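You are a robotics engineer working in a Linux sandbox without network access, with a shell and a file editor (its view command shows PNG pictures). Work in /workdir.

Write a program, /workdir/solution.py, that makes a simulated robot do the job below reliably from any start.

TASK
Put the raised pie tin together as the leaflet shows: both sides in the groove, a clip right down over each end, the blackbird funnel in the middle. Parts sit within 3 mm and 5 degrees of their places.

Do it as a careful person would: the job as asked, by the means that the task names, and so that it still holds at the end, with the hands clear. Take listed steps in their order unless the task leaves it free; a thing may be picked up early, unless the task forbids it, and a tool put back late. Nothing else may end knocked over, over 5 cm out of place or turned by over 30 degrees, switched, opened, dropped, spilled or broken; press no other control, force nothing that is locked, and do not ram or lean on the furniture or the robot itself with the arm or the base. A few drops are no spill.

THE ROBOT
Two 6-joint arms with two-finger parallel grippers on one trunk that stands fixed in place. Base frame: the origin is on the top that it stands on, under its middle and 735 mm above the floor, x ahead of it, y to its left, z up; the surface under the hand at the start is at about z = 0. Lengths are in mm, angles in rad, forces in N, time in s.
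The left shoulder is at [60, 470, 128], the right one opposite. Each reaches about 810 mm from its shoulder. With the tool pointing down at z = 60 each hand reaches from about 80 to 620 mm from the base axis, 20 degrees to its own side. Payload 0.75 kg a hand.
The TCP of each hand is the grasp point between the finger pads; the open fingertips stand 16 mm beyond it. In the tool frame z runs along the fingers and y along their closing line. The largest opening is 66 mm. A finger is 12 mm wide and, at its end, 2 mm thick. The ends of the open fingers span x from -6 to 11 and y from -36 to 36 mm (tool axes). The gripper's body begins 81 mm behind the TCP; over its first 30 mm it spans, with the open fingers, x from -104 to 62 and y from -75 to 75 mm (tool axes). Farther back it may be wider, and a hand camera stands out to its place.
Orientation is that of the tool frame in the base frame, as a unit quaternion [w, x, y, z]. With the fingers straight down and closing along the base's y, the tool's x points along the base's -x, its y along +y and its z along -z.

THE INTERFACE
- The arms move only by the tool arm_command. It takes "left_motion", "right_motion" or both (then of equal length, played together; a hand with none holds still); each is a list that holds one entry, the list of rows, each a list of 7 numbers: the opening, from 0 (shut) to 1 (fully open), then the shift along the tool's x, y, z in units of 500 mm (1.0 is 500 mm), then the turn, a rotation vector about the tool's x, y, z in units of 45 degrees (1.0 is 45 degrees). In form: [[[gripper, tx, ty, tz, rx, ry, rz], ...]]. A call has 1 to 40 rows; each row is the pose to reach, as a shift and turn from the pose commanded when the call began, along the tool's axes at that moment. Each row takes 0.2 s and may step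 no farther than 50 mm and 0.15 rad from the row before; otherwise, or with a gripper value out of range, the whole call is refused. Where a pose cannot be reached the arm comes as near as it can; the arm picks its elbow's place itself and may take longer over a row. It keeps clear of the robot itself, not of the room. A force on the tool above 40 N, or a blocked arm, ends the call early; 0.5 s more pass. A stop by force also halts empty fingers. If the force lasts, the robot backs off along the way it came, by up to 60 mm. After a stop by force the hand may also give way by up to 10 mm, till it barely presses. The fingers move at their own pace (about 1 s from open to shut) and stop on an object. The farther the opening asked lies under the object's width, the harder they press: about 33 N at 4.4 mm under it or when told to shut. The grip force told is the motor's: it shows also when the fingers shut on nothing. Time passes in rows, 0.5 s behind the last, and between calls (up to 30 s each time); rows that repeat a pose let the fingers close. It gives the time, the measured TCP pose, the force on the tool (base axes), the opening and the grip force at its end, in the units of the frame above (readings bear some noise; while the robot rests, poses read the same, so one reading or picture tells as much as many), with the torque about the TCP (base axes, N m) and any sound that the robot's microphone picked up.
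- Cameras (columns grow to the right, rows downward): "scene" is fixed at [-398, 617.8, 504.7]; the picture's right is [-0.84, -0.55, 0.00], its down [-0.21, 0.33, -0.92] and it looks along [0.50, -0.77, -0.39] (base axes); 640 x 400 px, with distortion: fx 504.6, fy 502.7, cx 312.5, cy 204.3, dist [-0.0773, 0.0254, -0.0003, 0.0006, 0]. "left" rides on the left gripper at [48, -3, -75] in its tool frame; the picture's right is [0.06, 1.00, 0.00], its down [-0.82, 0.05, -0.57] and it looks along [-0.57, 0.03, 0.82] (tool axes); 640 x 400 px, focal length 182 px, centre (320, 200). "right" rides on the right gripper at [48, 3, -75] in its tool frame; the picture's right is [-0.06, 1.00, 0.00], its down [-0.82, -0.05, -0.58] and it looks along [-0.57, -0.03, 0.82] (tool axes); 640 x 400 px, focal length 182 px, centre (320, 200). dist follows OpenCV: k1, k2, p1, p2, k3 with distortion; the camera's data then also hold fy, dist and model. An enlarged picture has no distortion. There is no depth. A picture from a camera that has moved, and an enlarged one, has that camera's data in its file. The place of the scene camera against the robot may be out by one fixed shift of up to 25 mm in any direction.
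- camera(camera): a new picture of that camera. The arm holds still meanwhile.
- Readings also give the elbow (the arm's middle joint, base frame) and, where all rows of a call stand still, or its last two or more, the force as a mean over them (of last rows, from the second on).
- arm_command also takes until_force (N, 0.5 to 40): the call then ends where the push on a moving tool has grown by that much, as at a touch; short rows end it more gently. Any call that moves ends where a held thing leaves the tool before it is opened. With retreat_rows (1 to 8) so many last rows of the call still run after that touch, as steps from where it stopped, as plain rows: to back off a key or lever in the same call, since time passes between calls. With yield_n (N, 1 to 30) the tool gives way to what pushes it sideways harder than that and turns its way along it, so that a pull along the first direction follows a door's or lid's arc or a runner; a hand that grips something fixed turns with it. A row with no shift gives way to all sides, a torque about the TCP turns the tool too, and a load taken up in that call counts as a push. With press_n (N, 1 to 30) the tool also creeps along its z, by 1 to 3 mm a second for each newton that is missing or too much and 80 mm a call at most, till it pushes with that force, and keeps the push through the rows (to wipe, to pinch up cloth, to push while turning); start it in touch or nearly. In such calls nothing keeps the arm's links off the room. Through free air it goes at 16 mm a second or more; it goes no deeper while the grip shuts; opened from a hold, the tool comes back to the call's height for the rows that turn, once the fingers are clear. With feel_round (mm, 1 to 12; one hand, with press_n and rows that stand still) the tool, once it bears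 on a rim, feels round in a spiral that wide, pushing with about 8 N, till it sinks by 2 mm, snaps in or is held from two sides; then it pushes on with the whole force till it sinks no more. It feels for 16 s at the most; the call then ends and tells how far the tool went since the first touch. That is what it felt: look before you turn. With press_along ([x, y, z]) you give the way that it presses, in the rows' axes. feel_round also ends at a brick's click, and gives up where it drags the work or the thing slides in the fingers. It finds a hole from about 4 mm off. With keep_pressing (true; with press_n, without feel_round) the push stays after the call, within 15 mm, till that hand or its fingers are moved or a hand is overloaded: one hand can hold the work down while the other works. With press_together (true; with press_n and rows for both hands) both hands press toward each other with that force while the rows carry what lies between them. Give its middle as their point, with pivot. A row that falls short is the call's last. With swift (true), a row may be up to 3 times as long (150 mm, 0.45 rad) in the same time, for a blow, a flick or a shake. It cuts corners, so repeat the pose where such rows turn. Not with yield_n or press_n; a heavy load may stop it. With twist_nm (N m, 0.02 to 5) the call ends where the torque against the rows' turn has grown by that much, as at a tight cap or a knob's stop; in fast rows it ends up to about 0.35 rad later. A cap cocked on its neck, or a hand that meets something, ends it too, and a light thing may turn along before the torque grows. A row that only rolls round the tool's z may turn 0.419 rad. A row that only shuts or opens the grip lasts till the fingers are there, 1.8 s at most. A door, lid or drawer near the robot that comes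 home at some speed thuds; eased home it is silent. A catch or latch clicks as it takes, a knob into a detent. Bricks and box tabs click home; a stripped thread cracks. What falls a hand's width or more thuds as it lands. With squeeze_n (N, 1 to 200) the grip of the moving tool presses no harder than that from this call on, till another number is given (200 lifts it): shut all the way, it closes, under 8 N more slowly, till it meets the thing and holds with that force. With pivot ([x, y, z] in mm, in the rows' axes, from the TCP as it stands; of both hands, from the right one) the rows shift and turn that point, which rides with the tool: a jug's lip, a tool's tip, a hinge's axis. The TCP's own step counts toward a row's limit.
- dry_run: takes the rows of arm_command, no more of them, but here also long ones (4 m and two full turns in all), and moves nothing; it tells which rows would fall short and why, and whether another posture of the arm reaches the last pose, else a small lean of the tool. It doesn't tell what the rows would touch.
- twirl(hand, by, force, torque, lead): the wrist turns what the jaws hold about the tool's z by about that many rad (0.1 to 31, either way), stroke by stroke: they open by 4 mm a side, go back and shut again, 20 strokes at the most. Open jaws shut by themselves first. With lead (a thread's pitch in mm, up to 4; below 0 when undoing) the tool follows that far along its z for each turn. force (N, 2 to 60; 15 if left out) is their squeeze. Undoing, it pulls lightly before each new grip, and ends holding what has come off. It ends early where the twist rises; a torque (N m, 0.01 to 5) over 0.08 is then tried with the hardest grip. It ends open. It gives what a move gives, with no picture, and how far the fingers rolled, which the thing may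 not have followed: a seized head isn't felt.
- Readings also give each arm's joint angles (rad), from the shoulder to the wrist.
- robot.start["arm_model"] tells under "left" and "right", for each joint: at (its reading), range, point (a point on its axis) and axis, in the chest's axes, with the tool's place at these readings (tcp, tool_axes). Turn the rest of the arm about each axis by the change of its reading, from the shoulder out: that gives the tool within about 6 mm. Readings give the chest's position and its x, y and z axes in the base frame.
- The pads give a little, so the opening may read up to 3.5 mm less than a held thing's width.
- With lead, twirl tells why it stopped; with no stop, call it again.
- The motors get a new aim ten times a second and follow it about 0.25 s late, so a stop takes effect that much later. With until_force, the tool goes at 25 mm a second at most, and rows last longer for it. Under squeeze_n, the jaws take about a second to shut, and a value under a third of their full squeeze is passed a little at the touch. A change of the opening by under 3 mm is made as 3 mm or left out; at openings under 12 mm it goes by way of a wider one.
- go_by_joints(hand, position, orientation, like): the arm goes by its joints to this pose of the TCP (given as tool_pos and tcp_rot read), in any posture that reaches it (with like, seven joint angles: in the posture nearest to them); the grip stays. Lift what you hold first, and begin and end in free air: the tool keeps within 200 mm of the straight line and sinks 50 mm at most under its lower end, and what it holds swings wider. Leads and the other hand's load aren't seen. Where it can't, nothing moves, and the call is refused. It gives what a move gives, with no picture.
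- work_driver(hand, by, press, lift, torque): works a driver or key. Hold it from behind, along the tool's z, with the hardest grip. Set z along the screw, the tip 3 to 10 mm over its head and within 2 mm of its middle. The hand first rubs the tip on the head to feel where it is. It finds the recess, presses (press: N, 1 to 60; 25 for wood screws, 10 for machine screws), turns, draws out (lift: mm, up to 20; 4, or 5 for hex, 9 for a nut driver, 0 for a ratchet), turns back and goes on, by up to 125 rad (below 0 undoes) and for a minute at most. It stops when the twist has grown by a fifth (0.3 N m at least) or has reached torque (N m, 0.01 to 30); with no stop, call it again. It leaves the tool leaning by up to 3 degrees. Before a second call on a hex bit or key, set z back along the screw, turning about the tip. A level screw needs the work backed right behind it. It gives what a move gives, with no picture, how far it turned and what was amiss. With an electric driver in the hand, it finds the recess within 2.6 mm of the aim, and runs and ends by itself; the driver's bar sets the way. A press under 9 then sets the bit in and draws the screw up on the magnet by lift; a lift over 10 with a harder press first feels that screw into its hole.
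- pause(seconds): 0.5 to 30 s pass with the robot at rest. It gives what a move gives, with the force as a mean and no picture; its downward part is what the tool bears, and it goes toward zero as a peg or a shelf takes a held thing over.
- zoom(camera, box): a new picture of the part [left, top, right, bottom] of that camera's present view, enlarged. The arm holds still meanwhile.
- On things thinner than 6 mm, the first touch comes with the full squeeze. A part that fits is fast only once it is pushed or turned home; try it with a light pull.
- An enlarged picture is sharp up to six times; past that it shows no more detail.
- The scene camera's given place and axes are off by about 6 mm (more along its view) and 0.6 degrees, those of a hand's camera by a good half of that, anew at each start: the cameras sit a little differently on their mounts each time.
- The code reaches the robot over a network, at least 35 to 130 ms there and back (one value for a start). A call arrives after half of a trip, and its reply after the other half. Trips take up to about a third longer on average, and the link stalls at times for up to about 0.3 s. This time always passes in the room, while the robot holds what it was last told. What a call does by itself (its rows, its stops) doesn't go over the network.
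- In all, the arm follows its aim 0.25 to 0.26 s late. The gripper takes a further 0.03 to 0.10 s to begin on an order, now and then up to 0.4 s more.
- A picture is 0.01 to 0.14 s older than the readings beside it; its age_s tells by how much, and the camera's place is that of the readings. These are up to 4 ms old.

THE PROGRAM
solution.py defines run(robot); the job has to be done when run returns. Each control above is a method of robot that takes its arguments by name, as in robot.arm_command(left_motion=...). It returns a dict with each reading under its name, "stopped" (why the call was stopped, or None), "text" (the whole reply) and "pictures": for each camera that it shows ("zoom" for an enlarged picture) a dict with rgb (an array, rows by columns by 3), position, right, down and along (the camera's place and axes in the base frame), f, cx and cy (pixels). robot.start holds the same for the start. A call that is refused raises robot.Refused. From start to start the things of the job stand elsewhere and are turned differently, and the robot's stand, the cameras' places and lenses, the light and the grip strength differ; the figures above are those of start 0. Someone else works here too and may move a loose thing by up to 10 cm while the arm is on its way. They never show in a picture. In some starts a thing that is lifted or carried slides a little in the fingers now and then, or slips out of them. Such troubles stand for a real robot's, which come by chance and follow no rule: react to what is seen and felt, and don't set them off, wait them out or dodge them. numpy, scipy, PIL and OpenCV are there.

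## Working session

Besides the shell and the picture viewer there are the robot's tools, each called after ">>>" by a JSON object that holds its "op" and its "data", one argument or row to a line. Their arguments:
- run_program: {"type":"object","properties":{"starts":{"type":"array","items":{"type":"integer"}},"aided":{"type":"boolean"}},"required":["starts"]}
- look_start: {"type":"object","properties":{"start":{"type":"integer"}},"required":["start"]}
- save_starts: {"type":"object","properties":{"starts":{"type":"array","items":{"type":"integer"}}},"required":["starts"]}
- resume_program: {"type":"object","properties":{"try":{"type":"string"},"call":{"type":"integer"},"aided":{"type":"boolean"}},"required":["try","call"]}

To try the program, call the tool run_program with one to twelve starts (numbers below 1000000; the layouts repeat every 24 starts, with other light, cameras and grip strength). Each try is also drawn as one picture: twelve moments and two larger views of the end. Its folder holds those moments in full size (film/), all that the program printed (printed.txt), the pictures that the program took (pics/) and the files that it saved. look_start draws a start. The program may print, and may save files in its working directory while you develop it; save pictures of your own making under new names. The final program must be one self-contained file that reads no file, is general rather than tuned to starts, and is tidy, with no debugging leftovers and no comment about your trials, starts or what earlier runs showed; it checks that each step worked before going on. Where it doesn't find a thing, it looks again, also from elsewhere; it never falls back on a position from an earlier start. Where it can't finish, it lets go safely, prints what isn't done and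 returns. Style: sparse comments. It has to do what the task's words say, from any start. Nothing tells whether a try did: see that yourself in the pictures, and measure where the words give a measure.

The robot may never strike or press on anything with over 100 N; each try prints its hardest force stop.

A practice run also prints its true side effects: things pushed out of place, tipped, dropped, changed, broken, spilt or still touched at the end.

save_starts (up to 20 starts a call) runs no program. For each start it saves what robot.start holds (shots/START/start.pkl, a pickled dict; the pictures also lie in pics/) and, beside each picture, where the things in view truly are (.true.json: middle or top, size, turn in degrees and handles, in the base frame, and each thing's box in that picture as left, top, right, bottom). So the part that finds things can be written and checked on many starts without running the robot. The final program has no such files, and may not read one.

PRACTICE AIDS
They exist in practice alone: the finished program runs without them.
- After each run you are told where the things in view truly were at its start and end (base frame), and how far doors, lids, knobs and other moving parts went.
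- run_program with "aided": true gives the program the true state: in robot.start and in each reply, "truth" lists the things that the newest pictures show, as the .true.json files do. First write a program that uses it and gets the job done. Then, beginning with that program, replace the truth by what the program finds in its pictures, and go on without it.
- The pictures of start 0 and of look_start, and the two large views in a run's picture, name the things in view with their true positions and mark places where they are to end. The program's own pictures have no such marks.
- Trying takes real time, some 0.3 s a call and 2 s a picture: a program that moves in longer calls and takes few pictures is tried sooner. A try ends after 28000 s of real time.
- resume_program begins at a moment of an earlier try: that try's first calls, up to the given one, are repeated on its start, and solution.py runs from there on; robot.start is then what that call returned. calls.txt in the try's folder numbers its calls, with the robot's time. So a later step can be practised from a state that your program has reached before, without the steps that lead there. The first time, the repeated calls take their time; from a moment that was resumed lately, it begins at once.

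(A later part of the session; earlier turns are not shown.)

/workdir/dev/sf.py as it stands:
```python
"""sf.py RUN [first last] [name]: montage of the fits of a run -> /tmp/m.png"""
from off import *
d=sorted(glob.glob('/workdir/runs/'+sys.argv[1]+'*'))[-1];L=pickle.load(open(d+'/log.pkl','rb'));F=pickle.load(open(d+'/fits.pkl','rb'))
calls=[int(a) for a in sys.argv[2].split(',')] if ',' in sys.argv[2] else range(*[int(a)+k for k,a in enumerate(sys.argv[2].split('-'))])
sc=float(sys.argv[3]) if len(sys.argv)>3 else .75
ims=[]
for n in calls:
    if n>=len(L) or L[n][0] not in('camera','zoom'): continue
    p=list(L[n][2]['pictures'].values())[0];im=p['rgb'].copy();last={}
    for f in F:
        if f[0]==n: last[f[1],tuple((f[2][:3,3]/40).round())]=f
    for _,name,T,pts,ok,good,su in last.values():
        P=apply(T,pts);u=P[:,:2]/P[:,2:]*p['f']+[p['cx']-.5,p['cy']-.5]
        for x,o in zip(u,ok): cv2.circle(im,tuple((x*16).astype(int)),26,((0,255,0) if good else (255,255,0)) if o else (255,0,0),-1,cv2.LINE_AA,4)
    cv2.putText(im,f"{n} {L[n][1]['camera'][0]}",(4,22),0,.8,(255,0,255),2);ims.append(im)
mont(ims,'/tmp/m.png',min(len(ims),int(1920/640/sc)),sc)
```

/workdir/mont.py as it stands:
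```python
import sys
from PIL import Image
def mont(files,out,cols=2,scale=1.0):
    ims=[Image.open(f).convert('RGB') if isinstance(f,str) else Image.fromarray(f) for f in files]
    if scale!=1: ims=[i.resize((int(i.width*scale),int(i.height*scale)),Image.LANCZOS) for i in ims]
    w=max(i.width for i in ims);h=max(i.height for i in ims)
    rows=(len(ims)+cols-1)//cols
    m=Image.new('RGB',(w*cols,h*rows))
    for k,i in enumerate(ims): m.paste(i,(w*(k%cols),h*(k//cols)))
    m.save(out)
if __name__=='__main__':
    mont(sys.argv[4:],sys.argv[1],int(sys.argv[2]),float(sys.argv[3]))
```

```bash
cd /workdir; grep -v -e sigma -e '^  ' -e Trace runs/015_start16/trace.txt | sed 's/   */ /g; s/look //; s/True/T/g; s/False/F/g; s/None/-/g' | awk '/settle/{print $1,$2,$3;next}{print}' | cut -c1-150
```

```text
 16 funnel left [ 0. 0. 38.] 10
 21 wide base:T clip holder:- side:T side:- funnel:T clip:- clip:- fu15/40s2 fu25/43s1 fu25/43s1 si42/46s2 fu22/40s1 fu21/40s1
 22 left 1008 funnel:T fu20/40s1 fu20/40s1
25 settle 1
 26 left 304 funnel:T fu70/101s1 fu72/101s0
 27 gripped 31.7 [-0.9 -0.1 0.9 -0. -0. -0. ]
 28 lifted 31.7 [ 0.5 0.1 -4.7]
 29 left 305 clip holder:- funnel:T fu75/94s2 fu75/95s1
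 31 left 182 base:T funnel:T fu58/90s2 fu56/94s1
 33 right 380 base:T funnel:T fu37/92s0 fu64/87s1
 36 right 586 base:T funnel:T fu45/69s2 fu51/70s1
37 settle 1
 38 left 182 base:T funnel:T fu65/91s3 fu55/90s1
 38 before [0.2 0.6 8.9 0.1 0.3 0.6] [-3.1 7.7 -0.6]
44 settle 6
 45 down [-1.7 -0.6 -0.2 0. 0.1 0.1] [ 0.7 -0.3 5.6]
 46 down [-1.9 -0.5 -0.2 -0.1 0.5 0.1] [ 0.8 -2.5 9.8]
 47 down [-2. -0.4 -0.1 0.1 0.6 0.2] [0.1 0.3 8.7]
 48 down [-2. -0.4 -0.1 0.1 0.6 0.2] [-0.2 0.1 11.9]
 49 down [-2.1 -0.4 -0.1 0.2 0.8 0.3] [ 0.2 -0.2 14. ]
 54 left 415 base:T funnel:F fu25/47s1 fu35/43s3
 57 right 745 base:T funnel:T fu69/91s3 fu71/93s1
 59 right 359 base:T funnel:T fu71/90s4 fu75/89s1
 59 result [ 0.1 0.1 -0.2 -0.2 -0. -0.9]
 59 side right [ 0. 48. 72.] 0
 62 wide base:T clip holder:- side:- side:T funnel:- clip:- clip:- si76/76s1
 63 right 275 side:T si76/76s1
67 settle 2
 68 right 182 side:T si44/44s1
 69 gripped 2.7 [ 0.1 -0. -0.8 -0. 0. 0. ]
 70 lifted 2.7 [ 0.5 -1. -4.8]
 71 right 182 clip holder:- side:T si19/20s3
 73 right 182 base:T side:F ba25/31s1 ba20/27s0 si6/18s2 si6/17s1
 75 left 494 base:T side:T ba84/99s2 ba84/100s1 si112/142s5 si120/142s2
 77 left 484 base:T side:F si62/114s2 si71/113s1
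 79 left 492 base:T side:T si40/66s2 si44/57s1
83 settle 3
 84 right 182 base:T side:F si2/19s1 si9/18s1
 86 left 563 base:T side:T si47/79s4 si51/74s2
 88 left 474 base:T side:T si43/75s3 si41/75s2
 88 before [ 0.3 0.5 11.3 -0. 0.1 -0.1] [ 3. 7.2 -2. ]
92 settle 4
 93 down [-0.2 0.7 -0.8 0.2 -0.1 0.2] [-0.5 -0.2 4.2]
 94 down [-0.2 0.7 -0.8 0.2 -0.1 0.2] [-0.5 0.7 5.4]
 95 down [-0.2 0.8 -0.8 0.2 -0.1 0.3] [-1.5 -1.3 8.8]
 96 down [-0.6 1. -1. 0.3 0.1 0.3] [ 0.7 1.3 11.2]
 97 down [-0.9 1.3 -1. 0.4 0.2 0.3] [ 0.1 1.3 14.1]
102 right 283 base:T side:T si44/69s2 si45/68s1
104 left 482 base:T side:T si64/86s3 si64/86s1
106 left 519 base:T side:T si65/87s1 si63/87s0
106 result [-0.4 0.3 -1. -0. -0. 1. ]
106 side left [23. 45. 72.] -8
109 wide base:T clip holder:T side:T side:T funnel:T clip:T clip:T fu36/58s1 fu39/56s1 cl57/89s1 cl72/94s1 cl71/93s1 cl76/93s1
110 left 278 side:T si77/84s1
116 settle 4
117 left 182 side:T si33/49s1 si34/50s1
118 gripped 2.2 [-0.4 0.5 -0. -0. -0. -0. ]
119 lifted 2.2 [-0.8 -0.5 -4.4]
120 left 182 clip holder:- side:T si12/18s3 si15/18s1
123 left 182 base:- side:F side:T si8/18s0 si9/18s1 si48/51s3
125 right 712 base:T side:T side:T si65/94s3 si64/94s1 si39/50s1 si41/50s1
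128 right 528 base:T side:T side:T si42/127s2 si89/118s2 si70/89s2 si71/89s0
130 right 515 base:T side:T side:T si47/78s2 si44/76s0 si108/121s1
136 settle 5
137 left 182 base:T side:F side:T si2/18s1 si8/18s2 si40/40s1
139 right 556 base:T side:T side:T si80/104s3 si76/104s0 si68/93s0 si83/94s0
139 before [-0.3 1.3 10.2 -0.1 -0.1 -0.4] [-2. 7.8 -2.3]
141 settle 2
142 down [-1.6 -0.9 1.9 -0.1 0.4 0.2] [-0.2 -1.6 1.4]
143 down [-1.3 -1.4 0.8 -0.2 0.3 0.3] [-0.1 -2.2 2.2]
144 down [-1.4 -1.4 0.5 -0.2 0.3 0.3] [0.2 0.6 5.3]
145 down [-2.1 -1.6 0.6 -0.1 0.5 0.3] [ 0.7 0. 10. ]
146 down [-2.7 -1.5 0.7 -0.1 0.6 0.3] [ 0.9 -1. 12.9]
151 left 286 base:T side:F side:T si28/67s2 si37/81s1 si51/64s1 si49/60s2
153 right 993 base:T side:T side:T si73/87s2 si78/90s1 si45/73s1 si84/104s1
156 right 590 base:T side:T side:T si62/81s4 si71/77s1 si80/100s3 si69/92s1
156 result [-0.2 -1.7 -0.1 -1.2 0.5 -0.1]
156 clip right [ 0. 0. 61.] 0
159 wide base:- clip holder:T side:- side:T funnel:- clip:T clip:T cl39/73s2 cl39/73s0 si13/21s1 si13/20s1 cl32/32s2 cl65/70s3
160 right 1084 clip holder:T clip:T cl29/29s5 cl29/29s2 cl71/71s3
164 settle 2
165 right 654 clip:T cl75/75s2
166 gripped 13.1 [-1. 0.5 -0.2 -0. -0. 0. ]
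167 lifted 13.1 [-1. -0.9 -3.2]
168 right 660 clip holder:T clip:T cl15/23s1 cl15/23s0 cl75/78s1
170 right 660 base:T side:F side:F clip:T si10/17s2 si16/25s1 si8/16s1 si7/16s2 cl78/80s1
172 left 1096 base:- side:T side:T clip:T si16/20s2 si22/23s2 cl70/106s3 cl108/111s2
174 left 1084 base:- side:T side:- clip:T si14/26s1 si22/29s1 cl62/66s1
176 left 1086 base:- side:T side:T clip:T si13/15s1 si28/29s0 cl90/95s2
181 settle 5
182 right 631 base:T side:- side:- clip:T cl26/74s2 cl77/79s2
184 left 1086 base:- side:T side:T clip:T si14/19s2 si29/32s1 cl82/98s3 cl90/99s1
184 before [ 0. 1.5 51.1 -0.2 -1. -3.3] [-1.6 -4.7 -1.7]
187 settle 3
188 down [ 0.9 0.4 0.2 -0.1 0.1 0.7] [0.2 0.1 5.2]
189 down [ 1.1 0.3 -0.2 -0.2 0.1 0.7] [ 0.3 -0.3 9.1]
190 down [ 1.8 0.1 -0.9 -0.3 -0.2 0.7] [ 0.3 -0.3 10.8]
191 down [ 2.3 -0.3 -1.3 -0.4 -0.3 0.7] [-0.9 -3. 10.7]
192 down [ 2.8 -0.5 -2.1 -0.6 -0.4 0.7] [ 0.3 -0.4 11.7]
193 down [ 2.9 -0.4 -3.1 -0.5 -0.5 0.7] [ 0. -2.1 12.3]
194 down [ 3.6 -0.8 -4.8 -0.7 -0.7 0.6] [ 1.4 -1.9 14.8]
195 down [ 4. -0.8 -5.3 -0.7 -0.8 0.6] [ 0.5 -3. 17.5]
196 down [ 4.6 -1.1 -6.1 -0.8 -1. 0.6] [-2.6 -2.7 19.3]
197 down [ 5. -1.3 -7.1 -0.9 -1.2 0.6] [-0.2 -1.4 18.4]
203 right 1084 base:T side:T side:T clip:T si9/19s1 si16/29s2 si12/24s2 cl7/16s1 cl35/42s3
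205 left 1084 base:- side:T side:T clip:T si22/49s4 si41/45s2 si35/48s3 si33/48s1 cl46/48s4
207 left 1086 base:- side:T side:T clip:T si30/40s1 si33/38s0 si19/36s1 si21/40s1 cl50/50s2
207 result [ 1.4 1.2 0.2 0.2 -0. 2.3]
207 clip right [ 0. 0. 61.] 0
210 wide base:T clip holder:T side:- side:- funnel:- clip:T clip:- cl40/78s3 cl40/78s0 cl63/70s2
211 right 1084 clip holder:T clip:T cl40/40s4 cl77/77s1
214 settle 1
215 right 660 clip:T cl73/76s2
216 gripped 13.0 [ 0.3 -0.2 0.6 0. -0. 0. ]
217 lifted 13.1 [-0.6 0.4 -3.8]
218 right 664 clip holder:T clip:T cl13/26s1 cl14/26s1 cl82/83s1
221 right 660 base:- side:T side:F clip:T si16/16s4 si11/14s2 si15/16s1 cl73/78s3
223 left 1084 base:T side:T side:T clip:T si40/63s3 si48/64s1 si28/42s2 si28/30s0 cl87/95s4
225 left 1084 base:T side:T side:T clip:T si33/53s3 si46/64s1 si34/45s1 si41/59s1 cl97/106s3
227 settle 2
228 right 648 base:- side:T side:- clip:T si13/16s2 si12/16s0 cl76/78s1
230 left 1084 base:T side:T side:T clip:T si28/55s1 si38/70s1 si36/52s1 si38/63s1 cl98/105s2
230 before [-0.6 0.6 53.6 -0.1 -0. -0. ] [-0.3 1.1 -3.2]
232 settle 2
233 down [ 0.1 -0.9 0.8 -0.2 -0.1 0.1] [1.8 5.5 9.5]
234 down [ 0.2 -1.1 0.8 -0.2 -0.2 0.2] [ 1.2 4.7 11.1]
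235 down [ 0.7 -1.5 0.7 -0.3 -0.3 0.2] [ 1.6 0.5 11.8]
236 down [ 1.1 -1.6 0.6 -0.3 -0.4 0.2] [ 0.3 2.1 12.6]
237 down [ 1.6 -1.7 0.8 -0.5 -0.7 0.2] [ 1.3 3.5 13.7]
238 down [ 1.9 -1.9 0.8 -0.6 -0.8 0.2] [ 0. -2.9 15.1]
239 down [ 2.5 -1.9 0.4 -0.6 -1.1 0.3] [ 0.9 0.1 16.9]
240 down [ 3.2 -2. -0.3 -0.7 -1.1 0.2] [ 0.3 0.4 17.3]
241 down [ 3.6 -2.2 -0.3 -0.8 -1.3 0.2] [ 0. 0. 18.4]
242 down [ 4.1 -2.1 -0.7 -0.8 -1.5 0.2] [ 0.3 0.6 18.8]
248 right 1084 base:- side:F side:T clip:F si10/22s2 si13/21s1 si12/18s0 cl16/37s2 cl24/34s2
250 left 1084 base:T side:T side:T clip:F si26/47s2 si32/41s0 si20/33s2 si32/50s1 cl21/77s1 cl23/73s1
252 left 1076 base:T side:T side:T clip:F si16/27s2 si24/38s0 si40/48s1 si36/53s1 cl31/59s2 cl26/54s1
254 left 1084 base:T side:T side:T clip:F si43/58s1 si42/58s1 si65/71s1 cl32/59s2 cl24/59s1
pie.Trouble: can't make out the clip
254 real 792 cpu 70 {'arm_command': (181, 674), 'camera': (23, 15), 'zoom': (50, 33)}
```

```bash
cd /workdir/dev; python sf.py 015_start16 172,182,184,203,205,223,248,250,252 1
```

```text
Traceback (most recent call last):
  File "/workdir/dev/sf.py", line 12, in <module>
    for _,name,T,pts,ok,good,su in last.values():
        ^^^^^^^^^^^^^^^^^^^^^^^
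ValueError: too many values to unpack (expected 7)
```

View /tmp/m.png

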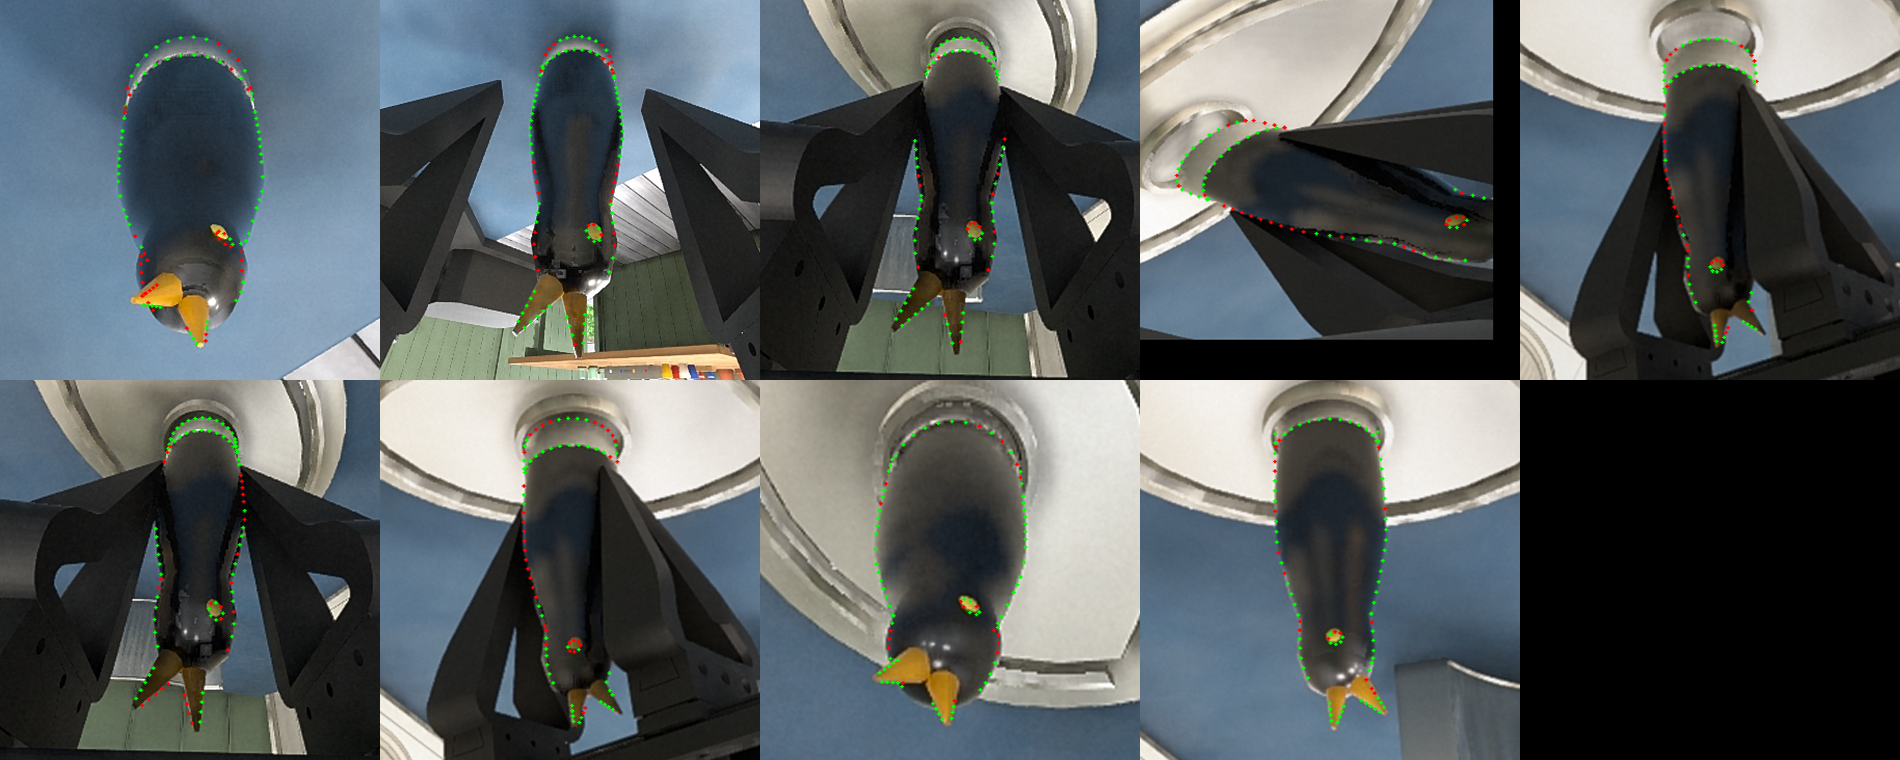

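```bash
cd /workdir/dev; sed -i 's/for _,name,T,pts,ok,good,su in/for _,name,T,pts,ok,good,su,*_ in/' sf.py; python sf.py 015_start16 172,182,184,203,205,223,248,250,252 0.9
```

```text
(no output)
```

View /tmp/m.png

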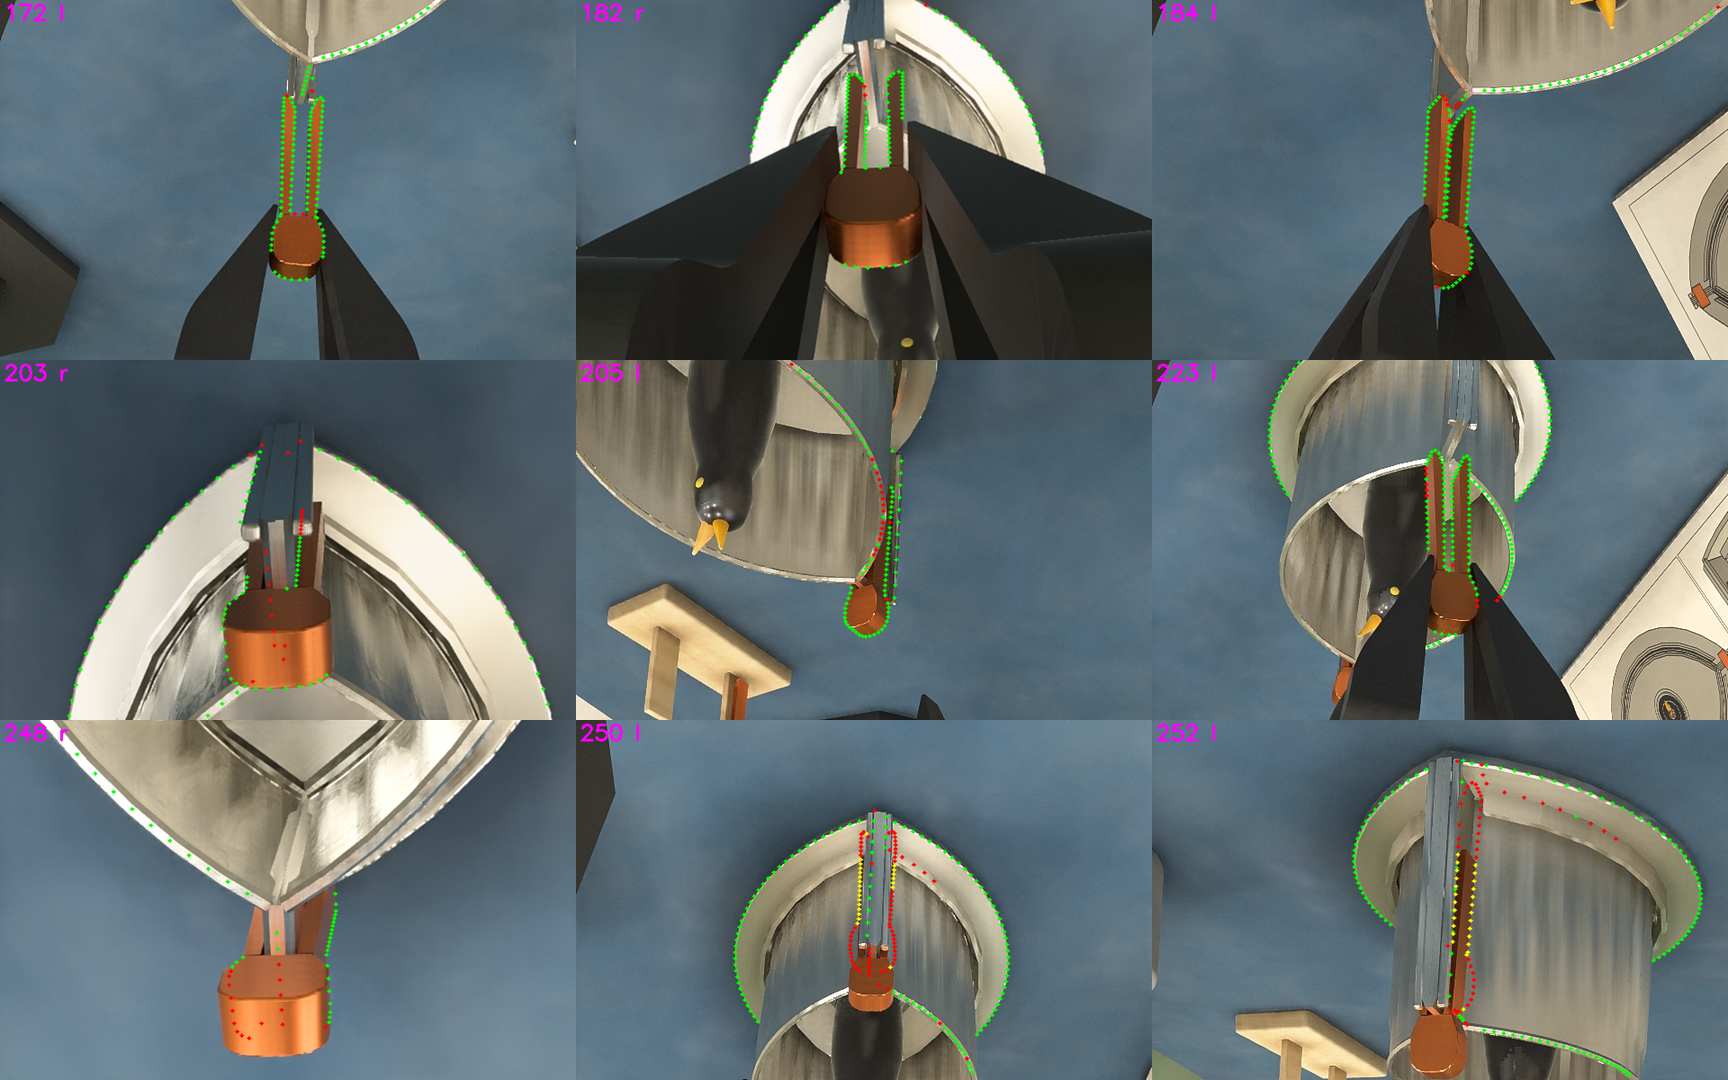

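```bash
cd /workdir; cat > dev/tr.sh <<'E'
#!/bin/sh
# tr.sh RUN from to
awk -v a=${2:-0} -v b=${3:-9999} '$1+0>=a && $1+0<=b && $1 ~ /^[0-9]+$/' /workdir/runs/$1*/trace.txt | grep -v -e ' sigma' | sed 's/   */ /g; s/look //; s/True/T/g; s/False/F/g; s/ [a-z]*\( holder\)\?:None//g; s/clip holder/holder/' | awk '$2=="settle"{print $1,$2,$3;next}{print}' | cut -c1-160
E
chmod +x dev/tr.sh; dev/tr.sh 015_start2 200; echo; dev/tr.sh 015_start9 105; cd dev; python sf.py 015_start9 112-129 0.6; cp /tmp/m.png /tmp/m1.png;  python sf.py 015_start2 218-265 0.6; python ../mont.py /tmp/m.png 1 1 /tmp/m1.png /tmp/m.png
```

```text
200 right 955 base:T clip:T cl28/32s3
202 left 1052 base:T side:T side:T clip:T si21/37s1 si29/40s1 si28/28s2 cl27/58s2 cl53/54s1
205 left 789 side:T side:T clip:T si8/55s0 si19/26s2 si34/41s1 si28/33s1 cl50/51s1
205 result [-0.7 -0.6 0.7 -0.1 0. -5.5]
205 clip right [ 0. 0. 61.] 8
208 wide base:T holder:F side:T side:T funnel:T clip:T clip:T si32/45s0 fu25/36s2 fu33/39s1 cl34/43s1 cl49/49s1 cl51/55s2
209 right 1047 holder:T clip:T cl36/36s4 cl49/49s2
219 settle 8
220 right 628 clip:T cl77/77s3
221 gripped 11.2 [ 4.3 -1.1 -8.2 0. 0. 0. ]
222 lifted 11.2 [-0.4 0.6 -4.1]
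223 right 610 holder:T clip:T cl12/22s1 cl12/22s0 cl58/62s1
226 right 615 base:T clip:T cl61/62s0
228 left 1084 side:T side:T clip:T si36/36s5 si44/50s1 si19/26s2 si23/31s1 cl44/47s2
230 left 1084 side:T side:F clip:T si13/20s1 si15/20s1 si7/25s2 si8/22s1 cl82/88s1
238 settle 8
239 right 608 base:T clip:T cl51/60s0
241 left 1086 side:T side:F clip:T si19/24s2 si22/28s0 si11/28s2 si16/31s1 cl55/80s2 cl75/78s1
243 left 1084 side:T side:T clip:T si31/44s2 si35/46s0 si18/30s2 si22/29s0 cl23/29s1 cl25/27s1
245 left 1084 side:T side:F clip:T si30/45s2 si25/27s0 si6/20s3 cl24/27s2
245 before [-1.5 5.4 45.9 1. -0. 0. ] [-3.9 -5.5 -2.6]
253 settle 8
254 down [-1.5 -4. 15.8 -1.1 0.7 0.2] [-4.5 -7.2 27.1]
259 right 1008 base:T clip:F cl7/38s2 cl9/36s2
261 left 785 side:T side:T clip:F si24/35s1 si31/50s3 si20/30s1 si21/30s0 cl10/78s1 cl11/78s1
263 left 1066 side:T side:T clip:F si20/23s1 si21/34s2 si20/33s0 cl12/64s2 cl13/78s1
265 left 1084 side:T side:T clip:F si21/25s1 si21/36s1 si24/42s2 si26/43s1 cl13/63s2 cl13/64s1
265 real 841 cpu 70 {'arm_command': (189, 718), 'camera': (23, 16), 'zoom': (52, 36), 'pause': (1, 1)}

107 settle 3
108 right 182 side:T si37/43s1
109 gripped 2.8 [-1.2 0.6 0.3 0. 0. 0. ]
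110 lifted 2.8 [-0.6 0.9 -4.7]
111 right 182 side:T si17/18s2
113 right 182 side:F side:T si7/17s1 si8/17s0 si28/32s1
115 left 570 base:T side:T side:T si68/117s2 si74/115s1 si52/86s1 si53/86s0
117 left 430 base:T side:T side:T si43/92s4 si63/99s1 si67/98s1 si75/99s0
119 left 330 base:T side:T side:T si78/125s2 si91/126s1 si51/85s1 si47/83s1
122 settle 2
123 right 182 base:T side:F side:T si0/16s0 si5/18s1 si25/29s1
125 left 487 base:T side:F side:T si34/91s2 si48/110s1 si56/87s2 si51/100s3
127 left 561 base:T side:T side:T si50/73s5 si56/87s1 si56/87s1 si58/87s0
129 left 605 base:T side:T side:T si44/68s2 si52/80s2 si66/100s1 si65/94s1
129 real 396 cpu 35 {'arm_command': (85, 328), 'camera': (23, 17), 'zoom': (21, 16)}
```

View /tmp/m.png

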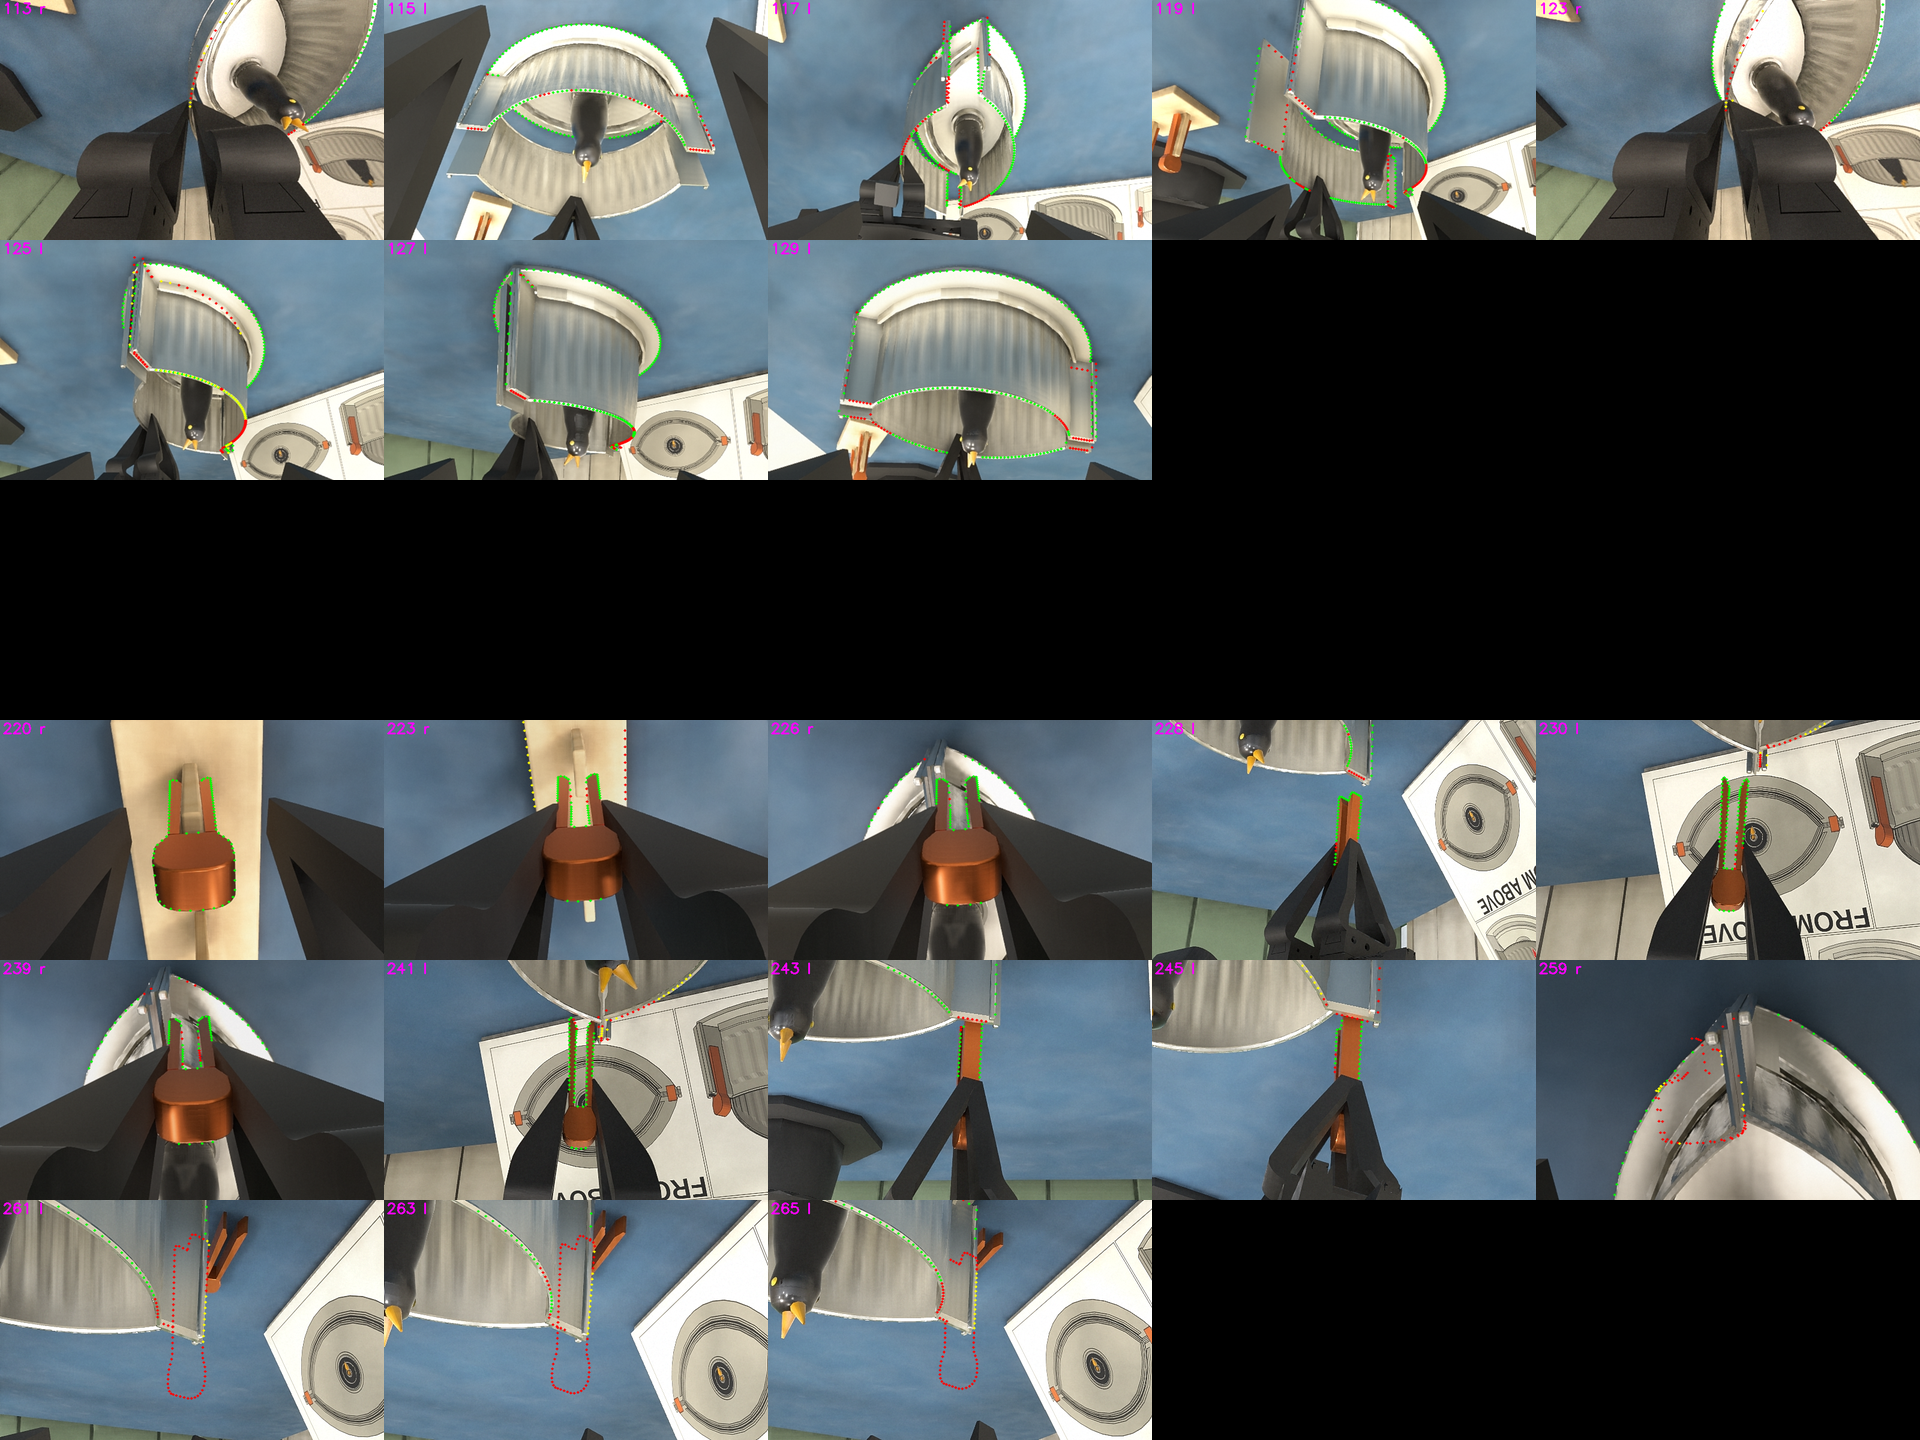

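```bash
cd /workdir && ls && wc -l src/*.py
```

```text
__pycache__
build.sh
dev
lay.py
mont.py
pics
pie.py
runs
shots
solution.py
src
start0
  242 src/p1.py
  203 src/p2.py
  175 src/p3.py
  181 src/p4.py
   98 src/p5.py
  106 src/p6.py
  240 src/p7.py
  173 src/p8.py
 1418 total
```

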